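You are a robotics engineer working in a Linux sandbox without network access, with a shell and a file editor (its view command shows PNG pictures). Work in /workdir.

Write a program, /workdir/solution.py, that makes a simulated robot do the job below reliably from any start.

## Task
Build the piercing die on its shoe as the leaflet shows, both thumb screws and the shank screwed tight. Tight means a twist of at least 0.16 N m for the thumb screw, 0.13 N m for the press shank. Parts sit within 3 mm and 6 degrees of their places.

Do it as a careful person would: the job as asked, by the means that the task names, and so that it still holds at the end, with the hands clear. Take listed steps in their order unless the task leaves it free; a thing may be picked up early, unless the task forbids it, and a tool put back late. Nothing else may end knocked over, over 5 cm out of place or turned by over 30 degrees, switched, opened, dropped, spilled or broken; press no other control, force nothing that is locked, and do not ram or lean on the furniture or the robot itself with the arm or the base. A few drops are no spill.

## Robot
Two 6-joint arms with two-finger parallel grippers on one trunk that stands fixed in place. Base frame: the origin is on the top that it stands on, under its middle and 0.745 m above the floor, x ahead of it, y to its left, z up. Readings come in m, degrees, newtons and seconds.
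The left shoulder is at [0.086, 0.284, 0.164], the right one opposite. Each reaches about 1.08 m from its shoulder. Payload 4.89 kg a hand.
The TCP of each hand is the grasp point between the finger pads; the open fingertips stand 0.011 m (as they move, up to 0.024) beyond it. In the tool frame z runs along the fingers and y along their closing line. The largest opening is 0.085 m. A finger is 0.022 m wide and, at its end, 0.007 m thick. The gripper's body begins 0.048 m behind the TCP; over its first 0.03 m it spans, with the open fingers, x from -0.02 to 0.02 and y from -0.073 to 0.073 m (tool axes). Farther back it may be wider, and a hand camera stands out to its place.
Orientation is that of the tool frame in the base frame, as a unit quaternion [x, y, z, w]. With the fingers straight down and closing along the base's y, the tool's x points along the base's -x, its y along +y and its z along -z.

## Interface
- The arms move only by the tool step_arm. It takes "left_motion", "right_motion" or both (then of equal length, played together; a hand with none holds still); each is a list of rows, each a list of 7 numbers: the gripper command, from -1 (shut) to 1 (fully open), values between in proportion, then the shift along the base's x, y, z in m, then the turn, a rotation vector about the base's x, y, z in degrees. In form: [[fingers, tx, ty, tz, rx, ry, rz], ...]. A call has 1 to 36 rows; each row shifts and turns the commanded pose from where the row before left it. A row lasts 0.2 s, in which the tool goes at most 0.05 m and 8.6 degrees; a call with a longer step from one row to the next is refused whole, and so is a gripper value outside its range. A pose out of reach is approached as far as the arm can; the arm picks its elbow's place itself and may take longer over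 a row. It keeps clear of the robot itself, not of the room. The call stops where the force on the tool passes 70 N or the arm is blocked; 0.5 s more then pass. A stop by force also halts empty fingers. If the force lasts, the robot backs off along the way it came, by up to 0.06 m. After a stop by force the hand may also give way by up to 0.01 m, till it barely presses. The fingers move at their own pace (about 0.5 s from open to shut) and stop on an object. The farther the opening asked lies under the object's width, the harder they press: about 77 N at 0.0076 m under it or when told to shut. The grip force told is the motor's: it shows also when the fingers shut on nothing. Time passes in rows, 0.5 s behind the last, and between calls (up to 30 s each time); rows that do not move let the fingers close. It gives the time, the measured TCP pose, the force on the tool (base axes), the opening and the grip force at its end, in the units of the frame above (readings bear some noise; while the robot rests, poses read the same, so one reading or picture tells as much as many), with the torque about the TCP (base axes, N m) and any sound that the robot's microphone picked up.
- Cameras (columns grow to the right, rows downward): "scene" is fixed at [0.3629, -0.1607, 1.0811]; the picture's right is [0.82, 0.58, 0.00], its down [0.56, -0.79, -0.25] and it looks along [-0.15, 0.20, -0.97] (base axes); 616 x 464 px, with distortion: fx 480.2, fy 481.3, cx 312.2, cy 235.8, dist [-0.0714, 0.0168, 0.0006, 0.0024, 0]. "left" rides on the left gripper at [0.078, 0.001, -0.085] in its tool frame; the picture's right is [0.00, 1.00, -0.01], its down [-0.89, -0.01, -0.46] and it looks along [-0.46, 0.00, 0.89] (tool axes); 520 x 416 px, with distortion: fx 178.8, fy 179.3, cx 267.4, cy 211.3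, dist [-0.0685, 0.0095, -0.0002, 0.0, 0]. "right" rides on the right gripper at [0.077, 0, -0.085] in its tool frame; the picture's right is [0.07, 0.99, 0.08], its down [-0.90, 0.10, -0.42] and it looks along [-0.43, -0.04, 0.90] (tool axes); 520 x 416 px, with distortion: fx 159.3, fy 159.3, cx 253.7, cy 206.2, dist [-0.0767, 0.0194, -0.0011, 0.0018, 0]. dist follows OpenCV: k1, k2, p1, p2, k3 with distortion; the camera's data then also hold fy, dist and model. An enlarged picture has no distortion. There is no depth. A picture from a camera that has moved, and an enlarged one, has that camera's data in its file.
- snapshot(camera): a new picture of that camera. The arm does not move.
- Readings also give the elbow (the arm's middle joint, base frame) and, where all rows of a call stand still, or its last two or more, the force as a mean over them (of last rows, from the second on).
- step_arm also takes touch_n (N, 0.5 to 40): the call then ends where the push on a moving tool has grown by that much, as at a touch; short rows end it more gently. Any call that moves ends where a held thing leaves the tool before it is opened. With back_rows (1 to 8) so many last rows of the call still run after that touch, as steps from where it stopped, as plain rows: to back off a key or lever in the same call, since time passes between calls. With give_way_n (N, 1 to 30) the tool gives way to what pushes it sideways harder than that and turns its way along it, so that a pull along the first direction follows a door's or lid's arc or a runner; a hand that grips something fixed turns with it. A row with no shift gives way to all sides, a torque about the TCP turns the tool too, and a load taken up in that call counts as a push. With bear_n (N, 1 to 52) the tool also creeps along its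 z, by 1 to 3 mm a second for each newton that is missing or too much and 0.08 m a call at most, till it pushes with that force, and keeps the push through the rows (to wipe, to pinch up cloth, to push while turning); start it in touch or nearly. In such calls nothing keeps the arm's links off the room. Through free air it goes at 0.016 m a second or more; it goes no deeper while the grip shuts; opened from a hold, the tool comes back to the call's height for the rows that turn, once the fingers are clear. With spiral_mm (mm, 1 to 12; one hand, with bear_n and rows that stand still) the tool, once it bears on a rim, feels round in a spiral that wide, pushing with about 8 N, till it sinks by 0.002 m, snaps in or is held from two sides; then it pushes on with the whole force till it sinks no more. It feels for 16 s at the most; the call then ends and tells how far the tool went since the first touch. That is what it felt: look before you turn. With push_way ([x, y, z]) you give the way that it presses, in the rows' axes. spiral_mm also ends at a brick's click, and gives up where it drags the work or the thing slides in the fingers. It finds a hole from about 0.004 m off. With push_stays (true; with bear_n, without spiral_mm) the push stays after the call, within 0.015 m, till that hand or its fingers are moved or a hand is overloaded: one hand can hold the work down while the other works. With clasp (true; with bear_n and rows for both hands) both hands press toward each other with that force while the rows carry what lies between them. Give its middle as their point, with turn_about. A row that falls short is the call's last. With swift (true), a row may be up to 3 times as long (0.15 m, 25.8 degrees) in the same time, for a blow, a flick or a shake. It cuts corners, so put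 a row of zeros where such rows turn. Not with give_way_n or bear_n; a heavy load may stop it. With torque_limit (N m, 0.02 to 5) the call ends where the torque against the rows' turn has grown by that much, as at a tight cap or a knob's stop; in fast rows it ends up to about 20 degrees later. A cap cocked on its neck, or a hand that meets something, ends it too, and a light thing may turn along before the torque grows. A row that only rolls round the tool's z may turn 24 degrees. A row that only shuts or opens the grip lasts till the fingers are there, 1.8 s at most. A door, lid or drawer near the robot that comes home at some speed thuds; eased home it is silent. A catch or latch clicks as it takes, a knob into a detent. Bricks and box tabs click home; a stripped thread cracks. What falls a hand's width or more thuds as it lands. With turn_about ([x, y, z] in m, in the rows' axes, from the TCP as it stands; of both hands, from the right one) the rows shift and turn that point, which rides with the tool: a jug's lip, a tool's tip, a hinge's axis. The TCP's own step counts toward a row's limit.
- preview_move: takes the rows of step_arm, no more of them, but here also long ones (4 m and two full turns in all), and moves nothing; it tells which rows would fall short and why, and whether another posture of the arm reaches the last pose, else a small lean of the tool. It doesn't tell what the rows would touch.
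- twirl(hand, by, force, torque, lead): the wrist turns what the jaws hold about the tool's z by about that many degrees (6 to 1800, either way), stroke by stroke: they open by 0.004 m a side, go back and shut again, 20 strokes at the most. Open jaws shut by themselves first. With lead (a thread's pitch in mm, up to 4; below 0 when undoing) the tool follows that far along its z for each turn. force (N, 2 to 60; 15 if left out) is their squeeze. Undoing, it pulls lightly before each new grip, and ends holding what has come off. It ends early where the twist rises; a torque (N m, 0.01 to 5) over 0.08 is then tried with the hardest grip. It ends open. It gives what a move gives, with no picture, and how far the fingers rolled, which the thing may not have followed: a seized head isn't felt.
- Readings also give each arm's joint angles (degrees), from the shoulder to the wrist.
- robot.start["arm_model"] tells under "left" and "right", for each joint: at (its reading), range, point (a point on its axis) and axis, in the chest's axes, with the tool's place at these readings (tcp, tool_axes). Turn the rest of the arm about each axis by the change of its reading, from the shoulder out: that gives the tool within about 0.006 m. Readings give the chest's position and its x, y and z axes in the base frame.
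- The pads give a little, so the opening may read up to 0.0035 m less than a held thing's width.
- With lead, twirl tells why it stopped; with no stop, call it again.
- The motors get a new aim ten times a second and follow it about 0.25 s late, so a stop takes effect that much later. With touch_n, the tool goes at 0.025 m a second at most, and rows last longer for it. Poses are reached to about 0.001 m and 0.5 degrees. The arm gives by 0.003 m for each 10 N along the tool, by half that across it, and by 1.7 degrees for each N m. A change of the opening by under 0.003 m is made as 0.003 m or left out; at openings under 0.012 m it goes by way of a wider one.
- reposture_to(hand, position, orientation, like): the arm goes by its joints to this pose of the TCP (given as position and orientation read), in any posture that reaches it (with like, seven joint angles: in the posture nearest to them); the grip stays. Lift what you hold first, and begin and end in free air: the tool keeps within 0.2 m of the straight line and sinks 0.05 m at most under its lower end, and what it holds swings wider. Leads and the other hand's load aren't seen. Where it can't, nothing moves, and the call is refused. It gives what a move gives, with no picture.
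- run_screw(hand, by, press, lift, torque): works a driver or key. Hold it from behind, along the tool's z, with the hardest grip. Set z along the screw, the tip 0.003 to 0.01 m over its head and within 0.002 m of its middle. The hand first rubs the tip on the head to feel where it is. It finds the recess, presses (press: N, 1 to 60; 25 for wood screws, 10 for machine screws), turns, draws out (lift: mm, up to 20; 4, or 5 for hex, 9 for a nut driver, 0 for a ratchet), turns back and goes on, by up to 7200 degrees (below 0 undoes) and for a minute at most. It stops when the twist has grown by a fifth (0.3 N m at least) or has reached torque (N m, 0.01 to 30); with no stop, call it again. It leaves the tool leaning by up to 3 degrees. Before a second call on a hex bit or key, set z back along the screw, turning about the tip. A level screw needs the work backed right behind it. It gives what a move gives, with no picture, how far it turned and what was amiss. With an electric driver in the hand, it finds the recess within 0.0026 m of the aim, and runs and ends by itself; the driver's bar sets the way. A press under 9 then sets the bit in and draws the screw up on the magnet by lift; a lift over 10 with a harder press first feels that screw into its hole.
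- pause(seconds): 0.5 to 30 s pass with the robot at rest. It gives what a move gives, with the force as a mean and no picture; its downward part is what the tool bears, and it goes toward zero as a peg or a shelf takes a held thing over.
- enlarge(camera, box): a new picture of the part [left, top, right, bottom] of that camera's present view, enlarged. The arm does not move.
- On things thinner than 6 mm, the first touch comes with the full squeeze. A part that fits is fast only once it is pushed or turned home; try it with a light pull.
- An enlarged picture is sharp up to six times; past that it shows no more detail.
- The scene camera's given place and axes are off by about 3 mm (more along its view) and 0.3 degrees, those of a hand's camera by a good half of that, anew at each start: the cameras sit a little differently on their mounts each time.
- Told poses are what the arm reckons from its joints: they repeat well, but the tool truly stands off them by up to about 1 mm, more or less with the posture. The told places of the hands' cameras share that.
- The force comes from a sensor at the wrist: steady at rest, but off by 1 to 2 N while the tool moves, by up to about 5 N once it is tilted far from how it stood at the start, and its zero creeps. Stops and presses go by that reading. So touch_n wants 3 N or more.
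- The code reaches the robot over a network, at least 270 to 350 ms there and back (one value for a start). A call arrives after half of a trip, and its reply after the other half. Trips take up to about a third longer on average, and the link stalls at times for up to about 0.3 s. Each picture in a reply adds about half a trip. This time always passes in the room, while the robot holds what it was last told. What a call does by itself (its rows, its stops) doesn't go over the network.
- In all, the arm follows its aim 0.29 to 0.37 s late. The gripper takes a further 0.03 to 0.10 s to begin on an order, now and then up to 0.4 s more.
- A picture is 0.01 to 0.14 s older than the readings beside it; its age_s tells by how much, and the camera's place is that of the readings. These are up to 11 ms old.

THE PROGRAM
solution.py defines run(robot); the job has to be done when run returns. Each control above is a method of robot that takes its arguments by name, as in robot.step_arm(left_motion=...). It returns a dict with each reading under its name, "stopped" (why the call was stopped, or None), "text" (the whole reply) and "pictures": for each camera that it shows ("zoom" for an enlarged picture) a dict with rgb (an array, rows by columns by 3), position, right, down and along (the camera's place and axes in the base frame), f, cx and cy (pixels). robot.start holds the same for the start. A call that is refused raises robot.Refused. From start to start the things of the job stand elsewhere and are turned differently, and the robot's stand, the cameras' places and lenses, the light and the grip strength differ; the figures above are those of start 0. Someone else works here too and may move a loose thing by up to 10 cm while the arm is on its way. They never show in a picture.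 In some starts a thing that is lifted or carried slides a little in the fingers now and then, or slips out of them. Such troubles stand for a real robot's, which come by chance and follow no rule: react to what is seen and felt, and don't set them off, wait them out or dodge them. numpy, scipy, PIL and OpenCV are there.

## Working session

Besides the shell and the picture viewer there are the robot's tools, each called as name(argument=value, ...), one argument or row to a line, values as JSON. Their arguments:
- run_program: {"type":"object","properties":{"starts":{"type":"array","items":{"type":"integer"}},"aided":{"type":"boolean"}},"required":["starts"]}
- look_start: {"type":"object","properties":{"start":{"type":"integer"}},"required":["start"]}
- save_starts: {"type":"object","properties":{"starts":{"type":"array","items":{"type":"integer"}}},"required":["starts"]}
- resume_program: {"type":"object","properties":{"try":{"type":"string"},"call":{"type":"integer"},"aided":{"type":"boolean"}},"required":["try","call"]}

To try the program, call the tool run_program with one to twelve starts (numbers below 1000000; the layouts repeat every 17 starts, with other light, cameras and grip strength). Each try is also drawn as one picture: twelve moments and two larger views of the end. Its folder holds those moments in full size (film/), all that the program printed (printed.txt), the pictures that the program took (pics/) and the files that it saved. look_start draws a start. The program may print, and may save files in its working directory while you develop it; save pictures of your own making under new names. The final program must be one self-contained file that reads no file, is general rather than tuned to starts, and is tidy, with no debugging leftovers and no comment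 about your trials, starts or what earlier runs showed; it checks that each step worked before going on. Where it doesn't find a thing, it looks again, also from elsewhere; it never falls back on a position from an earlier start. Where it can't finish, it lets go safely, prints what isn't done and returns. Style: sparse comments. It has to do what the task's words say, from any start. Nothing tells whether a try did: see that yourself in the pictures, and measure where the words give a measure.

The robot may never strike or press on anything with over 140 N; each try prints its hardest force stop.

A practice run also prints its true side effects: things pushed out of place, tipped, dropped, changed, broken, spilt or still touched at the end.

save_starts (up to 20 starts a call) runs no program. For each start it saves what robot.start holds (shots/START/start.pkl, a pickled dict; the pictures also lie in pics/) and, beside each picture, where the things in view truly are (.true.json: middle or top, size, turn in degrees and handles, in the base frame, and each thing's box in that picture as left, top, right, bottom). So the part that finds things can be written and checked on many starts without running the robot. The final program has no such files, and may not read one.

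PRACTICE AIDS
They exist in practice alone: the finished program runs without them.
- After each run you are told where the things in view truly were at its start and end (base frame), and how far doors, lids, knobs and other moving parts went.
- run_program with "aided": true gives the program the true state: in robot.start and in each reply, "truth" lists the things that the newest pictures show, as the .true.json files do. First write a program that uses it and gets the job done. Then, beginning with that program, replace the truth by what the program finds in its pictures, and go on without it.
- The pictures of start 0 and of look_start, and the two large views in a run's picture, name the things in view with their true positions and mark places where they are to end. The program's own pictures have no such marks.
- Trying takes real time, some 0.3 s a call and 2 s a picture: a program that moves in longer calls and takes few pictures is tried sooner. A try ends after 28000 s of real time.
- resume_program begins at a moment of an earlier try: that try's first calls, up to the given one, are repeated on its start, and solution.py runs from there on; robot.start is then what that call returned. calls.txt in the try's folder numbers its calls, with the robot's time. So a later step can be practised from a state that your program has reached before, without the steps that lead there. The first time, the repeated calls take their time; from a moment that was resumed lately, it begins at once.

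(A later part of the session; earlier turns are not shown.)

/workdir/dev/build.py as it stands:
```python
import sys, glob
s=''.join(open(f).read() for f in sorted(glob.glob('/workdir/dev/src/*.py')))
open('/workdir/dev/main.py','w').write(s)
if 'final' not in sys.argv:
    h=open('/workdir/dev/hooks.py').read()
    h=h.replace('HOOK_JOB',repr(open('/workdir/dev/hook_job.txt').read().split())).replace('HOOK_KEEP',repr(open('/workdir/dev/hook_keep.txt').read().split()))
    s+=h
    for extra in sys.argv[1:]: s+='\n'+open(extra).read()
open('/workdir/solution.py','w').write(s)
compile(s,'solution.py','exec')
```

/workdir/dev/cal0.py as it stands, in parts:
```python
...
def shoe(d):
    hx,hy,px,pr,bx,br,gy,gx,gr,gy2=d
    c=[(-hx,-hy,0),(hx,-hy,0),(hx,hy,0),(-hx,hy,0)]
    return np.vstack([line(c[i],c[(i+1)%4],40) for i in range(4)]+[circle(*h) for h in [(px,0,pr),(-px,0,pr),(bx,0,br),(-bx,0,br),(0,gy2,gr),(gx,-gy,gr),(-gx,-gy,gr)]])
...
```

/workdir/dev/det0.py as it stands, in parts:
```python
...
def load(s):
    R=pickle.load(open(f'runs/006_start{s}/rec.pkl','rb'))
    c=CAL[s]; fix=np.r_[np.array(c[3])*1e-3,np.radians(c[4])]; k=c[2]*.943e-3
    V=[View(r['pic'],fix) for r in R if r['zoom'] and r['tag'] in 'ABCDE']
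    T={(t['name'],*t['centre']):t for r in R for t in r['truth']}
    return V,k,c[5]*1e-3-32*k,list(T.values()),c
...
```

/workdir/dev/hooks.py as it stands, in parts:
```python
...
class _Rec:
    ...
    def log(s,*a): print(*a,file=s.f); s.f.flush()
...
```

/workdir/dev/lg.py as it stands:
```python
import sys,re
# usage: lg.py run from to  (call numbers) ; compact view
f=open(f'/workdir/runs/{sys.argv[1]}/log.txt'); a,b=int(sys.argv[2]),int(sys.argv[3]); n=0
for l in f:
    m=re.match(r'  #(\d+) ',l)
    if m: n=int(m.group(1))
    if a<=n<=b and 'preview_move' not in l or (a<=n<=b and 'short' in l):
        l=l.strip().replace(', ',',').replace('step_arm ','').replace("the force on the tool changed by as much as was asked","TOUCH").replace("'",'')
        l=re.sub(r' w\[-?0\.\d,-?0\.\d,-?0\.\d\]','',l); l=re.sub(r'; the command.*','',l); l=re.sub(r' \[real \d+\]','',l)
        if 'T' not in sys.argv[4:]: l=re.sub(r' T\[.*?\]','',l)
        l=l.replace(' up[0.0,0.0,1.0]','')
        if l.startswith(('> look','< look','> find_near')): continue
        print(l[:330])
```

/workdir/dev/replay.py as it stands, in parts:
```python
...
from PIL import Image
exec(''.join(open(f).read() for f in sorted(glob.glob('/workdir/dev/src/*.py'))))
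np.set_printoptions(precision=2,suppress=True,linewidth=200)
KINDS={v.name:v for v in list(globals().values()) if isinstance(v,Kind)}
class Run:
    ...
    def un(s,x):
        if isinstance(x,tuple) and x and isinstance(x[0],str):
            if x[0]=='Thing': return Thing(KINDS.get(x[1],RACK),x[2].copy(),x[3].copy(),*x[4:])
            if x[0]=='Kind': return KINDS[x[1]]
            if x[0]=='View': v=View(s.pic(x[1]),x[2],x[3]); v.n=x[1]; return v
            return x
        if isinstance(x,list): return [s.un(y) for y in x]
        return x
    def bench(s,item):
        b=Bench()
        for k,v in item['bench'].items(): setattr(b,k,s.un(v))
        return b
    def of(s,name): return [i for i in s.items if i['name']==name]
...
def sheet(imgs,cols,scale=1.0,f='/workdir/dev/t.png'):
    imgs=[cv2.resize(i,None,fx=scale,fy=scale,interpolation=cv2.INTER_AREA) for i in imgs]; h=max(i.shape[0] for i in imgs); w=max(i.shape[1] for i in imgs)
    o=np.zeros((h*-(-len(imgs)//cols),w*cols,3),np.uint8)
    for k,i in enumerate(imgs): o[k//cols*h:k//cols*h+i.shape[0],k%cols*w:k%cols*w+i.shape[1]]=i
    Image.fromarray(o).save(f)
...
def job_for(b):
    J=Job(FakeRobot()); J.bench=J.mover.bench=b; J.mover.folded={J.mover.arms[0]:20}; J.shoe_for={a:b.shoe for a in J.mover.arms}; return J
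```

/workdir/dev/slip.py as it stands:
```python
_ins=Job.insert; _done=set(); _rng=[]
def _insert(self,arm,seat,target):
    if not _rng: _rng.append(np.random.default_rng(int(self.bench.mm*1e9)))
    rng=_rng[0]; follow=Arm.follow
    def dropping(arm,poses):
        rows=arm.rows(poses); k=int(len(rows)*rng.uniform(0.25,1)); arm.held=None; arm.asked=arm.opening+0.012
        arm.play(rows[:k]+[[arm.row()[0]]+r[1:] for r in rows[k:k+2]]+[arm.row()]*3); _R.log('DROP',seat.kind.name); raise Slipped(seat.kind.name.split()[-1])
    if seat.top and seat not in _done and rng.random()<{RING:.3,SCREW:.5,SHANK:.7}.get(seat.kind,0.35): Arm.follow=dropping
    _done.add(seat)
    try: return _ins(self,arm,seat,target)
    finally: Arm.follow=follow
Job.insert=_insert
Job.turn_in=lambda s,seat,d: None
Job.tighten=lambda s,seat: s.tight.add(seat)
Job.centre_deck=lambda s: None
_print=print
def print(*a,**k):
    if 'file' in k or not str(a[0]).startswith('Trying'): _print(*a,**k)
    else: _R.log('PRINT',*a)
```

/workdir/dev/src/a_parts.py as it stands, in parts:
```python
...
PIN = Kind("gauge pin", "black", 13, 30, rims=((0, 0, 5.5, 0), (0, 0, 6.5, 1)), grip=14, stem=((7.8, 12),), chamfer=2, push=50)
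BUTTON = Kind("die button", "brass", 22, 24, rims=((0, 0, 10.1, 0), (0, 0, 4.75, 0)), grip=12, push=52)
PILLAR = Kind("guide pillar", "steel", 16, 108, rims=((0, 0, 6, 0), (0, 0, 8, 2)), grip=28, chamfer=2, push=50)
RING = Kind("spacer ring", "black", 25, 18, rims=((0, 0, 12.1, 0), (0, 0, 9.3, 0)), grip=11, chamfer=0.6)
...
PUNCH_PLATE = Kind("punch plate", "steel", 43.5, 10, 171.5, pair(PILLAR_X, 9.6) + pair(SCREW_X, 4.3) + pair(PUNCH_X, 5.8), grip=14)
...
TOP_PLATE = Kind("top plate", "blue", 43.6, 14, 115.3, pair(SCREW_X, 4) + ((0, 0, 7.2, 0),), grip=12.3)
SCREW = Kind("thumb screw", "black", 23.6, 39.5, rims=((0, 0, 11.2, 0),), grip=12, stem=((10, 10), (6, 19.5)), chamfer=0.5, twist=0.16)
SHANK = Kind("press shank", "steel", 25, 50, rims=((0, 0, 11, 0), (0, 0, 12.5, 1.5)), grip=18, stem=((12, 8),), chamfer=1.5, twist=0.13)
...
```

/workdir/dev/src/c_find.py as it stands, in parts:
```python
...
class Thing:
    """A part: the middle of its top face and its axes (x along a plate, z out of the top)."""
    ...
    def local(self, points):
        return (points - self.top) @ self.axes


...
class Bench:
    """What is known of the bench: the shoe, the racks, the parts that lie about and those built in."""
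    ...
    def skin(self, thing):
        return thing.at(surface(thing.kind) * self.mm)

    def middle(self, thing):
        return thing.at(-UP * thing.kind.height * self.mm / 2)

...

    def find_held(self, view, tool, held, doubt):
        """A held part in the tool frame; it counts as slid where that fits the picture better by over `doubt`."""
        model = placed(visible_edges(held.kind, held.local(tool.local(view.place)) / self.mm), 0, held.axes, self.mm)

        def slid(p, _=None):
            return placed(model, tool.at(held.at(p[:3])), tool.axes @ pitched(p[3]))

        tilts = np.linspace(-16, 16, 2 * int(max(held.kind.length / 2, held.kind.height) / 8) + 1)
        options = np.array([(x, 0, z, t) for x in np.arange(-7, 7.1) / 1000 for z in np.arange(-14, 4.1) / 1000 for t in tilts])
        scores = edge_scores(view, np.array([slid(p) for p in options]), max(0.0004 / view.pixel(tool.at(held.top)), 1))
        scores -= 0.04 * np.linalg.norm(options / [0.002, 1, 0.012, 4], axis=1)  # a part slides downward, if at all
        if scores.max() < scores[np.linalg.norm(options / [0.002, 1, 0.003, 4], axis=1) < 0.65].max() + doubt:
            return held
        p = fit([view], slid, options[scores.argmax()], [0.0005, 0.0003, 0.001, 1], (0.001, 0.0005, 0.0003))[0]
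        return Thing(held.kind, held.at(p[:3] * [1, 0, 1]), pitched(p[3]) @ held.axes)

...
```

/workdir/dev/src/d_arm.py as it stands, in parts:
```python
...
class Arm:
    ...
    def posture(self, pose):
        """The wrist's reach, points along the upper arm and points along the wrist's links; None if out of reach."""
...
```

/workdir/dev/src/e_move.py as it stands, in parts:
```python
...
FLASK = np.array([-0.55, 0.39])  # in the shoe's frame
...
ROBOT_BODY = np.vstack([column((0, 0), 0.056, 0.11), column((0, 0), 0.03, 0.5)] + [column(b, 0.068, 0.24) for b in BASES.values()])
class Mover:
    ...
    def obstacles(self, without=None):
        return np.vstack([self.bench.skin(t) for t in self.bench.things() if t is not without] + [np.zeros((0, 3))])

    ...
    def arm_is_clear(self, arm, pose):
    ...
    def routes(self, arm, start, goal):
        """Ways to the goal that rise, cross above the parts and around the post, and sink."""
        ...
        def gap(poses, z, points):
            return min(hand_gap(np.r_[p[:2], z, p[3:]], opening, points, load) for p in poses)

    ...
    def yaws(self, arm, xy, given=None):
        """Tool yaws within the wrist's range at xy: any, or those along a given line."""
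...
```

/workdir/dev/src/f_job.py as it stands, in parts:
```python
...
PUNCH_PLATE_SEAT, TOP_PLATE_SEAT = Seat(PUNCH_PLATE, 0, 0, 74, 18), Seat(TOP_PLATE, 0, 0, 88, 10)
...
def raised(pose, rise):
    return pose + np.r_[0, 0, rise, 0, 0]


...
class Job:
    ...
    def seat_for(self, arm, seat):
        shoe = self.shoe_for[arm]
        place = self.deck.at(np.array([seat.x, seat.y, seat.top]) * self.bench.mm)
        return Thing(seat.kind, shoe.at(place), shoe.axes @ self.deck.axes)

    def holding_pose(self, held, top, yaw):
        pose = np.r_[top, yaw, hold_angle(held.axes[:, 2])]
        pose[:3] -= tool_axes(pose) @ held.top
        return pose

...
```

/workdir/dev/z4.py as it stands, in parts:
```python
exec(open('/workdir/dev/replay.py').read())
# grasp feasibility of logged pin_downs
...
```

```bash
cd /workdir; cat > /tmp/v3.py <<'EOF'
exec(open('/workdir/dev/replay.py').read())
bad=sum((pickle.load(open('/tmp/bad%d.pkl'%i,'rb')) for i in (1,2)),[]); imgs=[]
for name,call,k,top,ax in bad:
    R=Run(name); it=[i for i in R.of('find_held') if i['call']==call][0]; b=R.bench(it); J=job_for(b); t=Thing(KINDS[k],top,ax,fallen=True)
    im=np.full((160,160,3),255,np.uint8); c=b.middle(t); im[0]=im[:,0]=0
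    for P,col in ((J.mover.obstacles(),(0,0,200)),(ROBOT_BODY,(0,160,0)),(b.skin(t),(220,0,0))):
        for p in ((P-c)[:,:2]*1e3+80).astype(int):
            if (p>0).all() and (p<159).all(): im[p[0]:p[0]+2,p[1]:p[1]+2]=col
    cv2.putText(im,'%s %d,%d'%(k.split()[-1],*(c[:2]*1e3)),(2,12),0,0.4,(0,0,0),1); imgs.append(im)
sheet(imgs,7,1)
EOF
python3 /tmp/v3.py
```

```text
(no output)
```

View /workdir/dev/t.png

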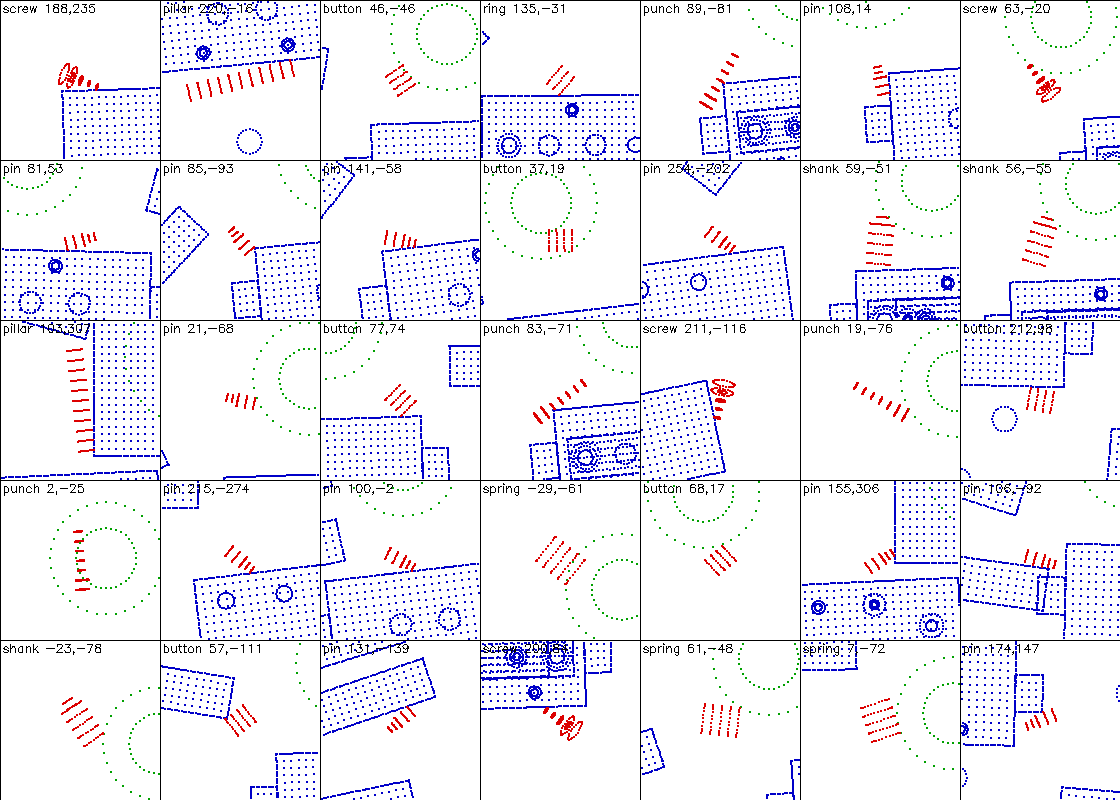

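```bash
cd /workdir && python3 - <<'EOF'
s=open('dev/slip.py').read()
s=s.replace("{RING:.3,SCREW:.5,SHANK:.7}.get(seat.kind,0.35)","{BUTTON:.1,PIN:.1,PILLAR:.2,SCREW:.5,SHANK:.8}.get(seat.kind,0.3)")
s+='''_iu=Bench.is_upside_down; _faked=set()
def _upside(self,view,thing):
    r=_iu(self,view,thing)
    if thing.kind in (PUNCH_PLATE,TOP_PLATE) and thing.kind not in _faked:
        _faked.add(thing.kind); r=r or _rng[0].random()<0.25
    if r: _R.log('UPSIDE',thing.kind.name)
    return r
Bench.is_upside_down=_upside
'''
open('dev/slip.py','w').write(s)
EOF
python3 dev/build.py dev/slip.py; cat dev/rec.py
```

```text
import sys,re,glob
# recovery summary
for d in [d for p in sys.argv[1:] for d in sorted(glob.glob('/workdir/runs/%s*'%p))]:
    print('==',d[-12:]); n=0; on=False; o=''
    for l in open(d+'/log.txt'):
        m=re.match(r'  #(\d+) ',l)
        if m: n=int(m[1]); continue
        if l.startswith('DROP') or (l.startswith('! ') and 'slipped' in l and not on): on=True; o+='#%d %s:'%(n,l.strip()[5:].replace('TROUBLE','').replace('out of the fingers',''))
        elif l.startswith('! fit_part') and len(l.split())>4 and 'slipped' not in l: on=True; o+=' #%d !%s'%(n,l[19:45].strip())
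        elif not on: 
            if l.startswith('END'): print(l.strip())
            if l.startswith('< close_on False') or l.startswith('< find_again None'): print('#%d'%n,l.strip())
            continue
        elif l.startswith(('> look_for','> look_in_seat','> search_again','> set_down')): o+=' '+l.split()[1]
        elif l.startswith('< pin_down'):
            m=re.search(r'\[(.*?)\] yaw(\S+) up\[(.*?)\] (F\S+)>',l); o+=' PIN'+('None' if not m else '(%s z%s %s)'%(','.join('%.0f'%v for v in eval(m[1])),eval(m[3])[2],m[4]))
        elif l.startswith('< find_again None'): o+=' notseen'
        elif l.startswith('> close_on'): o+=' #%d grip(p%s)'%(n,re.search(r'(\S+) *\] \[real',l)[1])
        elif l.startswith('< close_on False'): o+='FAIL'
        elif l.startswith('< insert'): print(o,'#%d left'%n,l.split()[-1]); o=''; on=False
        elif l.startswith('END'): print(o,l.strip())
```

run_program(
  starts=[157,158,159,160,161,162,163,164],
  aided=true,
)

```text
start 157: the program ran to its end; ended at 1853 s after 949 calls; force stops 0; side effects: ds spacer0 on the floor; picture: runs/023_start157/film.png
truly, at the start (base frame, m): guide pillar middle [0.243, -0.244, 0.053], turned -38.0 degrees; die button middle [0.278, -0.064, 0.007], turned 98.0 degrees; spacer ring middle [0.231, 0.062, 0.004], turned 54.0 degrees; die spring middle [0.146, 0.241, 0.014], turned 102.0 degrees; piercing punch middle [0.267, 0.198, 0.031], turned 99.0 degrees; guide pillar middle [0.241, -0.185, 0.053], turned 135.0 degrees; die button middle [0.292, 0.017, 0.007], turned 110.0 degrees; spacer ring middle [0.265, -0.017, 0.004], turned 107.0 degrees; piercing punch middle [0.316, 0.194, 0.031], turned 120.0 degrees; gauge pin middle [0.239, -0.127, 0.016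], turned -151.0 degrees; gauge pin middle [0.289, -0.184, 0.016], turned 62.0 degrees; gauge pin middle [0.288, -0.126, 0.016], turned -15.0 degrees; stripper plate middle [0.017, -0.192, 0.019], turned -108.0 degrees; punch plate middle [0.125, -0.171, 0.02], turned 82.0 degrees; top plate middle [0.045, 0.18, 0.002], turned 75.0 degrees; thumb screw middle [0.272, 0.256, 0.02], turned 33.0 degrees
truly, at the end (base frame, m): guide pillar middle [0.143, -0.039, 0.053], turned -38.0 degrees; die button middle [0.145, 0.003, 0.026], turned 145.0 degrees; spacer ring middle [1.703, -0.344, -0.736], turned 30.0 degrees; die spring middle [0.146, 0.241, 0.014], turned 102.0 degrees; piercing punch middle [0.267, 0.198, 0.031], turned 99.0 degrees; guide pillar middle [0.146, 0.094, 0.053], turned 145.0 degrees; die button middle [0.146, 0.051, 0.026], turned 138.0 degrees; spacer ring middle [0.144, -0.039, 0.035], turned 93.0 degrees; die spring middle [0.07, 0.305, 0.014], turned 76.0 degrees; piercing punch middle [0.316, 0.194, 0.031], turned 120.0 degrees; gauge pin middle [0.183, 0.068, 0.028], turned -58.0 degrees; gauge pin middle [0.181, -0.015, 0.028], turned 33.0 degrees; gauge pin middle [0.108, 0.028, 0.028], turned -114.0 degrees; stripper plate middle [0.017, -0.192, 0.019], turned -108.0 degrees; punch plate middle [0.125, -0.171, 0.02], turned 82.0 degrees; top plate middle [0.045, 0.18, 0.002], turned 75.0 degrees
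Stopped: no hand can get at the spacer ring.
Not done: 1 x spacer ring, 1 x stripper plate, 2 x die spring, 1 x punch plate, 2 x piercing punch, 1 x top plate, 2 x thumb screw, 1 x press shank.

start 158: the program ran to its end; ended at 1237 s after 622 calls; force stops 0; side effects: none; picture: runs/023_start158/film.png
truly, at the start (base frame, m): guide pillar middle [0.232, -0.32, 0.052], turned 87.0 degrees; die button middle [0.137, 0.262, 0.005], turned 101.0 degrees; spacer ring middle [0.293, 0.048, 0.002], turned 86.0 degrees; die spring middle [0.053, 0.192, 0.012], turned 106.0 degrees; piercing punch middle [0.241, 0.255, 0.029], turned 24.0 degrees; guide pillar middle [0.219, -0.262, 0.052], turned 132.0 degrees; die button middle [0.262, 0.175, 0.005], turned 118.0 degrees; spacer ring middle [0.233, 0.056, 0.002], turned 123.0 degrees; die spring middle [0.216, 0.115, 0.012], turned 81.0 degrees; piercing punch middle [0.288, 0.27, 0.029], turned -167.0 degrees; gauge pin middle [0.206, -0.204, 0.013], turned 132.0 degrees; gauge pin middle [0.267, -0.251, 0.013], turned 78.0 degrees; gauge pin middle [0.254, -0.194, 0.013], turned -124.0 degrees; stripper plate middle [0.019, -0.185, 0.017], turned 98.0 degrees; punch plate middle [0.132, -0.186, 0.018], turned -112.0 degrees; top plate middle [-0.012, 0.184, 0.0], turned 88.0 degrees
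truly, at the end (base frame, m): guide pillar middle [0.142, -0.049, 0.052], turned 90.0 degrees; spacer ring middle [0.141, -0.049, 0.033], turned 75.0 degrees; die spring middle [0.14, 0.085, 0.069], turned 69.0 degrees; piercing punch middle [0.142, -0.007, 0.076], turned 25.0 degrees; guide pillar middle [0.14, 0.085, 0.052], turned 145.0 degrees; die button middle [0.141, -0.007, 0.024], turned 103.0 degrees; die spring middle [0.142, -0.049, 0.069], turned 167.0 degrees; piercing punch middle [0.141, 0.042, 0.076], turned -168.0 degrees; gauge pin middle [0.177, 0.06, 0.026], turned -101.0 degrees; gauge pin middle [0.178, -0.024, 0.026], turned 80.0 degrees; stripper plate middle [0.141, 0.017, 0.046], turned 91.0 degrees; punch plate middle [0.142, 0.018, 0.092], turned -89.0 degrees; top plate middle [0.141, 0.018, 0.104], turned 90.0 degrees; thumb screw middle [0.142, -0.028, 0.116], turned -9.0 degrees; thumb screw middle [0.141, 0.063, 0.116], turned 178.0 degrees; press shank middle [0.141, 0.018, 0.135], turned -142.0 degrees
The die is built and screwed tight.

start 159: the program ran to its end; ended at 1957 s after 860 calls; force stops 0; side effects: none; picture: runs/023_start159/film.png
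truly, at the start (base frame, m): guide pillar middle [0.304, -0.282, 0.054], turned -140.0 degrees; die button middle [0.353, 0.109, 0.007], turned 122.0 degrees; spacer ring middle [0.369, -0.067, 0.004], turned 142.0 degrees; die spring middle [0.175, 0.196, 0.014], turned 102.0 degrees; piercing punch middle [0.265, 0.191, 0.031], turned -142.0 degrees; guide pillar middle [0.296, -0.224, 0.054], turned -42.0 degrees; die button middle [0.328, 0.0, 0.007], turned 90.0 degrees; spacer ring middle [0.308, 0.078, 0.004], turned 69.0 degrees; die spring middle [0.157, 0.264, 0.014], turned 86.0 degrees; piercing punch middle [0.313, 0.187, 0.031], turned 121.0 degrees; gauge pin middle [0.289, -0.166, 0.016], turned 168.0 degrees; gauge pin middle [0.345, -0.218, 0.016], turned -60.0 degrees; gauge pin middle [0.338, -0.16, 0.016], turned -114.0 degrees; stripper plate middle [0.129, -0.173, 0.017], turned 142.0 degrees; punch plate middle [0.057, -0.243, 0.018], turned -62.0 degrees; top plate middle [0.047, 0.254, 0.002], turned 52.0 degrees
truly, at the end (base frame, m): guide pillar middle [0.2, -0.041, 0.054], turned -138.0 degrees; guide pillar middle [0.184, 0.091, 0.054], turned -33.0 degrees; gauge pin middle [0.224, 0.071, 0.028], turned -61.0 degrees; gauge pin middle [0.234, -0.012, 0.028], turned -65.0 degrees; stripper plate middle [0.192, 0.024, 0.048], turned 97.0 degrees; punch plate middle [0.192, 0.025, 0.094], turned -83.0 degrees; top plate middle [0.193, 0.025, 0.106], turned 97.0 degrees; thumb screw middle [0.198, -0.02, 0.118], turned -26.0 degrees; thumb screw middle [0.186, 0.069, 0.118], turned 49.0 degrees; press shank middle [0.193, 0.025, 0.136], turned -165.0 degrees
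The die is built and screwed tight.

start 160: the program ran to its end; ended at 1467 s after 672 calls; force stops 0; side effects: none; picture: runs/023_start160/film.png
truly, at the start (base frame, m): guide pillar middle [0.255, -0.289, 0.049], turned -94.0 degrees; die button middle [0.262, -0.075, 0.002], turned 116.0 degrees; spacer ring middle [0.317, -0.028, -0.001], turned 84.0 degrees; die spring middle [0.142, 0.166, 0.009], turned 111.0 degrees; piercing punch middle [0.235, 0.24, 0.027], turned 90.0 degrees; guide pillar middle [0.248, -0.231, 0.049], turned 95.0 degrees; die button middle [0.291, 0.035, 0.002], turned 61.0 degrees; spacer ring middle [0.281, -0.008, -0.001], turned 101.0 degrees; piercing punch middle [0.284, 0.243, 0.027], turned -76.0 degrees; gauge pin middle [0.242, -0.173, 0.011], turned 0.0 degrees; gauge pin middle [0.297, -0.225, 0.011], turned 81.0 degrees; gauge pin middle [0.29, -0.167, 0.011], turned -134.0 degrees; stripper plate middle [0.062, -0.144, 0.014], turned -85.0 degrees; punch plate middle [-0.02, -0.156, 0.015], turned -88.0 degrees; top plate middle [0.047, 0.161, -0.003], turned 136.0 degrees; thumb screw middle [0.281, 0.302, 0.016], turned -158.0 degrees
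truly, at the end (base frame, m): guide pillar middle [0.158, -0.08, 0.049], turned -96.0 degrees; die spring middle [0.159, -0.08, 0.066], turned -157.0 degrees; piercing punch middle [0.235, 0.24, 0.027], turned 90.0 degrees; guide pillar middle [0.144, 0.053, 0.049], turned 101.0 degrees; die button middle [0.149, 0.009, 0.022], turned 84.0 degrees; spacer ring middle [0.158, -0.081, 0.031], turned 55.0 degrees; die spring middle [0.144, 0.053, 0.066], turned 28.0 degrees; piercing punch middle [0.284, 0.243, 0.027], turned -76.0 degrees; gauge pin middle [0.184, 0.031, 0.024], turned -43.0 degrees; gauge pin middle [0.192, -0.053, 0.024], turned 41.0 degrees; gauge pin middle [0.114, -0.018, 0.024], turned 117.0 degrees; stripper plate middle [0.151, -0.014, 0.043], turned -84.0 degrees; punch plate middle [0.296, 0.038, 0.075], turned 96.0 degrees; top plate middle [0.047, 0.161, -0.003], turned 136.0 degrees; thumb screw middle [0.232, 0.299, 0.016], turned -89.0 degrees; thumb screw middle [0.281, 0.302, 0.016], turned -158.0 degrees
Stopped: no punch plate was found.
Not done: 1 x punch plate, 2 x piercing punch, 1 x top plate, 2 x thumb screw, 1 x press shank.

start 161: the program ran to its end; ended at 2523 s after 1077 calls; force stops 0; side effects: none; picture: runs/023_start161/film.png
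truly, at the start (base frame, m): guide pillar middle [0.241, -0.289, 0.05], turned 128.0 degrees; die button middle [0.309, -0.023, 0.006], turned 112.0 degrees; spacer ring middle [0.26, 0.08, 0.003], turned 66.0 degrees; die spring middle [0.09, 0.182, 0.012], turned 127.0 degrees; piercing punch middle [0.221, 0.246, 0.029], turned 99.0 degrees; guide pillar middle [0.238, -0.233, 0.05], turned -25.0 degrees; die button middle [0.305, -0.087, 0.006], turned 109.0 degrees; spacer ring middle [0.214, 0.137, 0.003], turned 81.0 degrees; die spring middle [0.015, 0.252, 0.012], turned 105.0 degrees; piercing punch middle [0.268, 0.247, 0.029], turned -92.0 degrees; gauge pin middle [0.235, -0.177, 0.014], turned -6.0 degrees; gauge pin middle [0.285, -0.231, 0.014], turned -142.0 degrees; gauge pin middle [0.281, -0.175, 0.014], turned -75.0 degrees; stripper plate middle [0.063, -0.256, 0.019], turned -46.0 degrees; punch plate middle [0.123, -0.195, 0.02], turned -43.0 degrees; top plate middle [-0.07, 0.239, 0.001], turned 49.0 degrees
truly, at the end (base frame, m): guide pillar middle [0.128, 0.08, 0.05], turned 136.0 degrees; die button middle [0.136, -0.007, 0.024], turned 116.0 degrees; spacer ring middle [0.128, 0.08, 0.033], turned 10.0 degrees; die spring middle [0.128, 0.08, 0.066], turned 139.0 degrees; piercing punch middle [0.221, 0.246, 0.029], turned 99.0 degrees; guide pillar middle [0.14, -0.047, 0.05], turned -29.0 degrees; spacer ring middle [0.139, -0.047, 0.033], turned -88.0 degrees; die spring middle [0.14, -0.046, 0.066], turned 81.0 degrees; piercing punch middle [0.268, 0.247, 0.029], turned -92.0 degrees; gauge pin middle [0.098, 0.013, 0.026], turned -97.0 degrees; gauge pin middle [0.173, -0.02, 0.026], turned -42.0 degrees; gauge pin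 middle [0.165, 0.06, 0.026], turned 84.0 degrees; stripper plate middle [0.134, 0.016, 0.045], turned -85.0 degrees; punch plate middle [0.284, 0.032, 0.075], turned -85.0 degrees; top plate middle [-0.07, 0.239, 0.001], turned 49.0 degrees; thumb screw middle [0.219, 0.302, 0.018], turned -165.0 degrees
Stopped: no punch plate was found.
Not done: 1 x punch plate, 2 x piercing punch, 1 x top plate, 2 x thumb screw, 1 x press shank.

start 162: the program ran to its end; ended at 2175 s after 1013 calls; force stops 0; side effects: none; picture: runs/023_start162/film.png
truly, at the start (base frame, m): guide pillar middle [0.214, -0.4, 0.053], turned -8.0 degrees; die button middle [0.344, 0.006, 0.009], turned 64.0 degrees; spacer ring middle [0.29, -0.04, 0.006], turned 107.0 degrees; die spring middle [0.142, 0.128, 0.015], turned 47.0 degrees; piercing punch middle [0.305, 0.195, 0.032], turned -72.0 degrees; guide pillar middle [0.216, -0.344, 0.053], turned 136.0 degrees; die button middle [0.349, 0.049, 0.009], turned 119.0 degrees; spacer ring middle [0.349, -0.075, 0.006], turned 85.0 degrees; die spring middle [0.194, 0.267, 0.015], turned 108.0 degrees; piercing punch middle [0.351, 0.195, 0.032], turned -161.0 degrees; gauge pin middle [0.219, -0.289, 0.017], turned -33.0 degrees; gauge pin middle [0.263, -0.346, 0.017], turned 141.0 degrees; gauge pin middle [0.265, -0.291, 0.017], turned 157.0 degrees; stripper plate middle [0.059, -0.227, 0.02], turned 103.0 degrees; punch plate middle [0.135, -0.173, 0.021], turned -45.0 degrees; top plate middle [0.102, 0.241, 0.004], turned 89.0 degrees
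truly, at the end (base frame, m): guide pillar middle [0.2, 0.043, 0.053], turned 101.0 degrees; die button middle [0.2, 0.003, 0.027], turned 45.0 degrees; spacer ring middle [0.2, 0.043, 0.035], turned 77.0 degrees; die spring middle [0.201, -0.083, 0.069], turned 35.0 degrees; piercing punch middle [0.305, 0.195, 0.032], turned -72.0 degrees; guide pillar middle [0.2, -0.083, 0.053], turned 2.0 degrees; die button middle [0.2, -0.043, 0.027], turned 117.0 degrees; spacer ring middle [0.2, -0.083, 0.035], turned 122.0 degrees; die spring middle [0.2, 0.043, 0.069], turned 97.0 degrees; piercing punch middle [0.351, 0.195, 0.032], turned -161.0 degrees; gauge pin middle [0.165, -0.02, 0.029], turned -5.0 degrees; gauge pin middle [0.235, -0.059, 0.029], turned -118.0 degrees; gauge pin middle [0.235, 0.02, 0.029], turned 123.0 degrees; stripper plate middle [0.2, -0.02, 0.047], turned 90.0 degrees; punch plate middle [0.351, -0.099, 0.077], turned 90.0 degrees; top plate middle [0.102, 0.241, 0.004], turned 89.0 degrees
Stopped: no punch plate was found.
Not done: 1 x punch plate, 2 x piercing punch, 1 x top plate, 2 x thumb screw, 1 x press shank.

start 163: the program ran to its end; ended at 1456 s after 686 calls; force stops 0; side effects: ds cover was dropped, not set down; picture: runs/023_start163/film.png
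truly, at the start (base frame, m): guide pillar middle [0.243, -0.262, 0.054], turned 163.0 degrees; die button middle [0.293, 0.204, 0.009], turned 81.0 degrees; spacer ring middle [0.243, 0.157, 0.007], turned 63.0 degrees; die spring middle [0.051, 0.16, 0.016], turned 64.0 degrees; piercing punch middle [0.249, 0.336, 0.033], turned -109.0 degrees; guide pillar middle [0.231, -0.208, 0.054], turned 128.0 degrees; die button middle [0.302, 0.118, 0.009], turned 75.0 degrees; spacer ring middle [0.256, 0.064, 0.007], turned 85.0 degrees; die spring middle [0.241, 0.249, 0.016], turned 60.0 degrees; piercing punch middle [0.293, 0.351, 0.033], turned 19.0 degrees; gauge pin middle [0.22, -0.154, 0.018], turned -106.0 degrees; gauge pin middle [0.277, -0.199, 0.018], turned 83.0 degrees; gauge pin middle [0.265, -0.144, 0.018], turned 68.0 degrees; stripper plate middle [0.053, -0.204, 0.021], turned 107.0 degrees; punch plate middle [0.114, -0.186, 0.022], turned 109.0 degrees; top plate middle [0.057, 0.27, 0.005], turned 142.0 degrees
truly, at the end (base frame, m): 
Stopped: no hand can get at the top plate.
Not done: 1 x top plate, 2 x thumb screw, 1 x press shank.

start 164: the program ran to its end; ended at 1005 s after 521 calls; force stops 0; side effects: none; picture: runs/023_start164/film.png
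truly, at the start (base frame, m): guide pillar middle [0.206, -0.287, 0.058], turned -138.0 degrees; die button middle [0.324, -0.057, 0.011], turned 90.0 degrees; spacer ring middle [0.279, -0.018, 0.009], turned 93.0 degrees; die spring middle [0.18, 0.17, 0.018], turned 106.0 degrees; piercing punch middle [0.245, 0.196, 0.035], turned 149.0 degrees; guide pillar middle [0.195, -0.23, 0.058], turned 157.0 degrees; die button middle [0.072, 0.298, 0.011], turned 145.0 degrees; spacer ring middle [0.33, 0.145, 0.009], turned 88.0 degrees; die spring middle [0.332, -0.001, 0.018], turned 98.0 degrees; piercing punch middle [0.291, 0.211, 0.035], turned 161.0 degrees; gauge pin middle [0.184, -0.174, 0.02], turned 178.0 degrees; gauge pin middle [0.242, -0.221, 0.02], turned -34.0 degrees; gauge pin middle [0.231, -0.164, 0.02], turned 68.0 degrees; stripper plate middle [0.024, -0.156, 0.025], turned -77.0 degrees; punch plate middle [0.097, -0.143, 0.026], turned 102.0 degrees; top plate middle [0.043, 0.217, 0.007], turned 90.0 degrees
truly, at the end (base frame, m): 
Stopped: no hand can get at the top plate.
Not done: 1 x top plate, 2 x thumb screw, 1 x press shank.
```

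```bash
cd /workdir; python3 dev/rec.py 023 2>&1 | cut -c1-260; grep -c UPSIDE runs/023*/log.txt
```

```text
== 023_start157
#86 < find_again None
#247 spacer ring: look_for PINNone look_in_seat search_again look_for PINNone look_for PINNone look_for PINNone look_for PIN(158,-335,7 z0.17 F0.35) #451 !no hand can get at the spa look_for look_in_seat search_again look_for PINNone look_for PINNone PINNone P
== 023_start158
#167 gauge pin: look_for PIN(260,-169,42 z1.0 F0.56) #198 grip(p0.) #211 left 0.0009523
#351 die spring: look_for #365 grip(p0.) #380 left -0.0001361
 #387 !the right arm does not get #393 left -9.974e-05
 #407 !the right arm does not get #419 left -1.753e-07
#574 press shank: look_for PIN(233,252,28 z0.01 F0.63) #602 grip(p45.) #618 left 0.008021
END real 1134 sim 1236
== 023_start159
#94 k  the die button slipped : look_for PIN(344,99,6 z-0.02 F0.87) notseen look_for PIN(362,119,7 z0.01 F0.84) #143 grip(p45.)#153 die button: look_for #166 grip(p0.) #179 left 0.007136
#337 spacer ring: look_for #350 grip(p0.) #398 !the spacer ring does not g #405 left -0.0002832
#435 stripper plate: look_for #448 grip(p0.) #459 left 0.00395
#494 die spring: look_for #507 grip(p0.) #518 left -0.0007129
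#577 piercing punch: look_for PIN(335,72,3 z0.09 F0.55) #602 grip(p45.) #616 left 0.01206
#723 thumb screw: look_for PIN(274,79,11 z0.34 F0.58) #748 grip(p30.) #759 left 0.005549
#790 press shank: look_for PIN(268,272,29 z-0.02 F0.41) #822 grip(p30.) set_down PIN(357,61,9 z0.02 F0.44) #845 grip(p45.) #856 left 0.00654
END real 1820 sim 1957
== 023_start160
#251 spacer ring: look_for #264 grip(p0.) #279 left 0.00399
#326 die spring: look_for PIN(282,142,6 z0.01 F0.79) #353 grip(p45.) #365 left 0.0006801
#404 _down  the punch plate slipped : look_for #415 !no hand can get at the pun look_for #425 !no hand can get at the pun look_for PIN(36,-67,26 z1.0 F0.72) #459 grip(p-10.) set_down notseen look_for PIN(303,-37,-1 z1.0 F0.94) #498 grip(p45.) set_down notseen 
== 023_start161
#90 k  the die button slipped : look_for #103 grip(p0.) #116 left 0.004964
#178 gauge pin: look_for PIN(220,20,1 z-0.03 F0.69) #201 grip(p45.) #215 left 0.006874
#292 spacer ring: look_for PIN(215,136,7 z0.01 F0.86) #320 grip(p45.) #332 left 0.005037
#411 die spring: look_for #424 grip(p0.) #440 left -4.277e-05
#465 < find_again None
 #616 !no punch plate was found look_for look_in_seat search_again look_for look_for look_for look_for look_for #768 !no punch plate was found look_for look_in_seat search_again look_for look_for look_for look_for look_for #920 !no punch plate was found look_f
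== 023_start162
#114 die button: look_for #127 grip(p0.) #144 left 0.008903
#218 guide pillar: look_for PIN(346,-178,4 z-0.01 F0.60) #240 grip(p45.) #259 left 0.0002189
#332 stripper plate: look_for #345 grip(p0.) #361 left 0.004415
#438 < find_again None
 #573 !no punch plate was found look_for look_in_seat search_again look_for look_for look_for look_for look_for #718 !no punch plate was found look_for look_in_seat search_again look_for look_for look_for look_for look_for #863 !no punch plate was found look_f
== 023_start163
#225 gauge pin: look_for PIN(276,-123,44 z1.0 F0.51) #248 grip(p0.) #261 left -0.0001765
#308 spacer ring: look_for PIN(252,82,11 z-0.01 F0.62) #331 grip(p40.) #344 left 0.005802
#409 die spring: look_for #429 grip(p0.) #445 left 0.0003397
#506 piercing punch: look_for PIN(211,216,5 z0.04 F0.74) #543 grip(p0.) set_down PIN(322,-14,6 z0.04 F0.71) #564 grip(p45.) #576 left 0.01123
#629 top plate: look_for #643 !no hand can get at the top look_for #657 !no hand can get at the top look_for PIN(80,306,10 z1.0 F0.83) #680 !no hand can get at the top END real 1281 sim 1456
== 023_start164
 #361 !the right arm does not get #372 left 1.324e-06
#464 top plate: look_for #478 !no hand can get at the top look_for #492 !no hand can get at the top look_for PIN(62,28,13 z1.0 F0.76) #515 !no hand can get at the top END real 946 sim 1005
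runs/023_start157/log.txt:0
runs/023_start158/log.txt:0
runs/023_start159/log.txt:2
runs/023_start160/log.txt:2
runs/023_start161/log.txt:1
runs/023_start162/log.txt:1
runs/023_start163/log.txt:0
runs/023_start164/log.txt:0
```

```bash
cd /workdir && python3 dev/lg.py 023_start158 380 412 | grep -v "n2 g\|TRUTH" | cut -c1-250 | head -50; python3 dev/lg.py 023_start164 355 362 | grep -v "n2 g\|TRUTH" | cut -c1-250 | head
```

```text
#380 r n7 g39.5 d[0.0,0.0,80.2]  -> t787 p[140.2,86.0,167.5] y66 lean[0.1,-0.1] F[0.3,-0.4,-0.5] o39.1/0
< insert -0.0001361
> fit_part seat(punch plate 0 0)
> pick punch plate
> hover_over [<punch plate [132.4,-185.3,23.7] yaw67.8>]
#382 r n10 g54.8 d[-7.8,-271.3,-97.1] w[0.1,0.1,2.2]  -> t791 p[132.1,-185.8,70.0] y68 lean[-0.2,-0.1] F[0.2,0.3,0.1] o55.2/0
< hover_over [<punch plate [132.4,-185.3,23.7] yaw67.8>,right,[ 0.1324 -0.1853  0.0317 67.8472  0.    ]]
#383 enlarge  {camera: right,box: [94,54,401,300]} ->  PIC58
> find_again PIC58 <punch plate [132.4,-185.3,23.7] yaw67.8>
< find_near <punch plate [132.5,-185.3,23.7] yaw67.7>
< find_again <punch plate [132.5,-185.3,23.7] yaw67.7>
> notice PIC58 [ 0.1325 -0.1853] 0.05
< notice False
> close_on right <punch plate [132.5,-185.3,23.7] yaw67.7> [ 0.1325 -0.1853  0.0317 67.7184  0.    ]
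#385 r n8 g54.8 d[0.0,0.0,-21.7] {touch_n: 6} -> t795 p[132.7,-184.3,33.0] y68 lean[-0.0,0.3] F[0.4,0.0,-0.3] o55.2/0
< close_on True
#387 r n6 g33.8 d[0.0,0.0,35.0]  -> t800 p[132.2,-185.0,68.2] y68 lean[-0.0,0.3] F[0.1,0.0,-5.7] o43.2/73
< pick right
> insert right seat(punch plate 0 0) <punch plate [140.8,17.9,97.4] yaw90.8>
! insert TROUBLE the right arm does not get to the punch plates place
! fit_part TROUBLE the right arm does not get to the punch plates place
> clear_up
> insert right seat(punch plate 0 0) <punch plate [132.5,-185.3,23.7] yaw67.7>
#389 enlarge  {camera: right,box: [94,72,402,319]} ->  PIC59
> find_held PIC59 tool <punch plate [1.0,-0.0,9.5] yaw-0.0 up[-0.0,0.0,-1.0]> 0.07
< find_held <punch plate [1.0,-0.0,9.5] yaw-0.0 up[-0.0,0.0,-1.0]>
#391 r n14 g33.8 d[0.0,0.0,-27.1] {touch_n: 7} -> t811 p[132.8,-183.8,33.1] y68 lean[0.4,0.2] F[-0.1,-0.6,-2.0] o43.2/73
#393 r n4 g50.8 d[0.0,0.0,40.0]  -> t814 p[132.2,-184.2,71.8] y68 lean[0.4,0.3] F[0.2,0.3,-0.5] o50.4/0
< insert -9.974e-05
#395 r n11 g58.4 d[0.0,0.0,128.2]  -> t819 p[132.3,-184.2,200.5] y68 lean[0.4,0.3] F[0.3,0.0,-0.4] o58.3/0
PRINT Trying again: the right arm does not get to the punch plates place.
> fit_part seat(punch plate 0 0)
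> pick punch plate
> hover_over [<punch plate [132.5,-185.3,23.7] yaw67.7>]
#397 r n17 g54.8 d[0.2,-1.1,-130.0]  -> t824 p[132.7,-185.7,70.6] y68 lean[-0.2,-0.3] F[0.2,-0.3,0.0] o54.4/0
< hover_over [<punch plate [132.5,-185.3,23.7] yaw67.7>,right,[ 0.1325 -0.1853  0.0317 67.7184  0.    ]]
#398 enlarge  {camera: right,box: [95,54,402,299]} ->  PIC60
> find_again PIC60 <punch plate [132.5,-185.3,23.7] yaw67.7>
< find_near <punch plate [132.8,-184.5,23.8] yaw67.3>
< find_again <punch plate [132.8,-184.5,23.8] yaw67.3>
> notice PIC60 [ 0.1328 -0.1845] 0.05
< notice False
> close_on right <punch plate [132.8,-184.5,23.8] yaw67.3> [ 0.1328 -0.1845  0.0317 67.3094  0.    ]
#405 r n8 g54.8 d[0.0,0.0,-22.5] {touch_n: 6} -> t835 p[132.5,-184.1,32.8] y68 lean[0.1,0.3] F[0.4,0.1,0.1] o54.4/0
< close_on True
#407 r n6 g33.8 d[0.0,0.0,35.0]  -> t839 p[132.4,-184.8,67.3] y67 lean[0.1,0.3] F[0.3,-0.3,-5.7] o43.2/79
< pick right
> insert right seat(punch plate 0 0) <punch plate [140.8,17.9,97.4] yaw90.8>
! insert TROUBLE the right arm does not get to the punch plates place
! fit_part TROUBLE the right arm does not get to the punch plates place
#359 r n8 g54.0 d[0.0,0.0,-21.8] {touch_n: 6} -> t706 p[97.5,-142.5,37.8] y102 lean[0.1,-0.1] F[-1.4,-0.5,0.2] o53.8/0
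< close_on True
#361 r n6 g33.0 d[0.0,0.0,35.0]  -> t709 p[96.9,-142.9,73.2] y102 lean[0.1,-0.1] F[-1.3,0.1,-5.1] o41.9/62
< pick right
> insert right seat(punch plate 0 0) <punch plate [161.8,22.8,102.6] yaw96.2>
! insert TROUBLE the right arm does not get to the punch plates place
! fit_part TROUBLE the right arm does not get to the punch plates place
> clear_up
> insert right seat(punch plate 0 0) <punch plate [97.1,-142.3,29.7] yaw101.7>
```

```bash
cd /workdir && cat > /tmp/r.py <<'EOF'
exec(open('/workdir/dev/replay.py').read().replace("exec(''.join(open(f).read() for","exec(''.join(open(f).read().replace('            if gap(flat, z, fixtures) > margin and','            print(first[:2],last[:2],round(z,3),round(gap(flat,z,fixtures),4),round(margin,4),all(self.arm_is_clear(arm,p) for p in poses))\\n            if gap(flat, z, fixtures) > margin and') for"))
for name,call,p in (('023_start158',389,(.1322,-.185,.0682,68,0)),('023_start164',364,(.0969,-.1429,.0732,102,0))):
    R=Run(name); it=[i for i in R.of('find_held') if i['call']<=call][-1]; b=R.bench(it); J=job_for(b); arm=J.mover.arms[0]; arm.held=R.un(it['args'])[2]; arm.asked=0.034; arm.readings['right_opening']=0.043
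    t=J.seat_for(arm,PUNCH_PLATE_SEAT)
    for y in J.mover.yaws(arm,t.top[:2],t.yaw)[0]:
        print(y); list(J.mover.routes(arm,np.array(p),raised(J.holding_pose(arm.held,t.top,y),0.046)))
EOF
python3 /tmp/r.py
```

```text
90.89228847530288
[ 0.13 -0.18] [0.14 0.02] 0.148 0.038 0.0181 True
[ 0.13 -0.18] [0.18 0.04] 0.148 0.038 0.0181 True
[ 0.13 -0.18] [0.19 0.1 ] 0.148 0.038 0.0181 True
[ 0.13 -0.18] [ 0.16 -0.03] 0.148 0.038 0.0181 True
[0.24 0.  ] [0.24 0.  ] 0.148 0.038 0.0181 True
-89.10771152469707
[ 0.13 -0.18] [0.14 0.02] 0.148 0.0149 0.0182 True
[ 0.13 -0.18] [0.17 0.04] 0.148 0.0313 0.0182 True
[ 0.13 -0.18] [0.19 0.1 ] 0.148 0.033 0.0182 True
[ 0.13 -0.18] [ 0.16 -0.03] 0.148 0.0316 0.0182 True
[0.24 0.  ] [0.24 0.  ] 0.148 0.038 0.0182 True
96.48427216564596
[ 0.1  -0.14] [0.16 0.02] 0.153 0.036 0.02 False
[ 0.14 -0.1 ] [0.16 0.02] 0.153 0.048 0.02 False
[ 0.13 -0.14] [0.16 0.02] 0.153 0.048 0.02 False
[ 0.15 -0.05] [0.16 0.02] 0.153 0.0445 0.02 False
[0.24 0.  ] [0.24 0.  ] 0.153 0.0465 0.02 False
-83.51572783435404
[ 0.1  -0.14] [0.16 0.02] 0.143 0.0008 0.02 False
[ 0.14 -0.1 ] [0.16 0.02] 0.153 0.018 0.02 False
[ 0.13 -0.14] [0.16 0.02] 0.153 0.0176 0.02 False
[ 0.15 -0.05] [0.16 0.02] 0.153 0.0199 0.02 False
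[0.24 0.  ] [0.24 0.  ] 0.153 0.0465 0.02 False
```

```bash
cd /workdir && cat > /tmp/r2.py <<'EOF'
exec(open('/workdir/dev/replay.py').read())
for name,call,p in (('023_start158',389,(.1322,-.185,.0682,68,0)),('023_start164',364,(.0969,-.1429,.0732,102,0))):
    R=Run(name); it=[i for i in R.of('find_held') if i['call']<=call][-1]; b=R.bench(it); J=job_for(b); arm=J.mover.arms[0]
    for z in (0.03,0.08,0.15,0.2,0.25):
        P=arm.posture(np.r_[p[:2],z,p[3:]]); l=b.shoe.local(P[1]); print(z,'reach %.4f wall %.4f flask %.4f'%(P[0],l[-1,1],np.linalg.norm(l[P[1][:,2]<0.36,:2]-FLASK,axis=1).min()))
EOF
python3 /tmp/r2.py
```

```text
0.03 reach 0.2061 wall 0.3000 flask 0.2495
0.08 reach 0.2061 wall 0.3544 flask 0.1953
0.15 reach 0.2061 wall 0.3877 flask 0.1744
0.2 reach 0.2061 wall 0.3962 flask 0.1691
0.25 reach 0.2061 wall 0.3978 flask 0.1681
0.03 reach 0.2453 wall 0.3197 flask 0.2203
0.08 reach 0.2453 wall 0.3683 flask 0.1941
0.15 reach 0.2453 wall 0.4042 flask 0.1483
0.2 reach 0.2453 wall 0.4159 flask 0.1402
0.25 reach 0.2453 wall 0.4205 flask 0.1370
```

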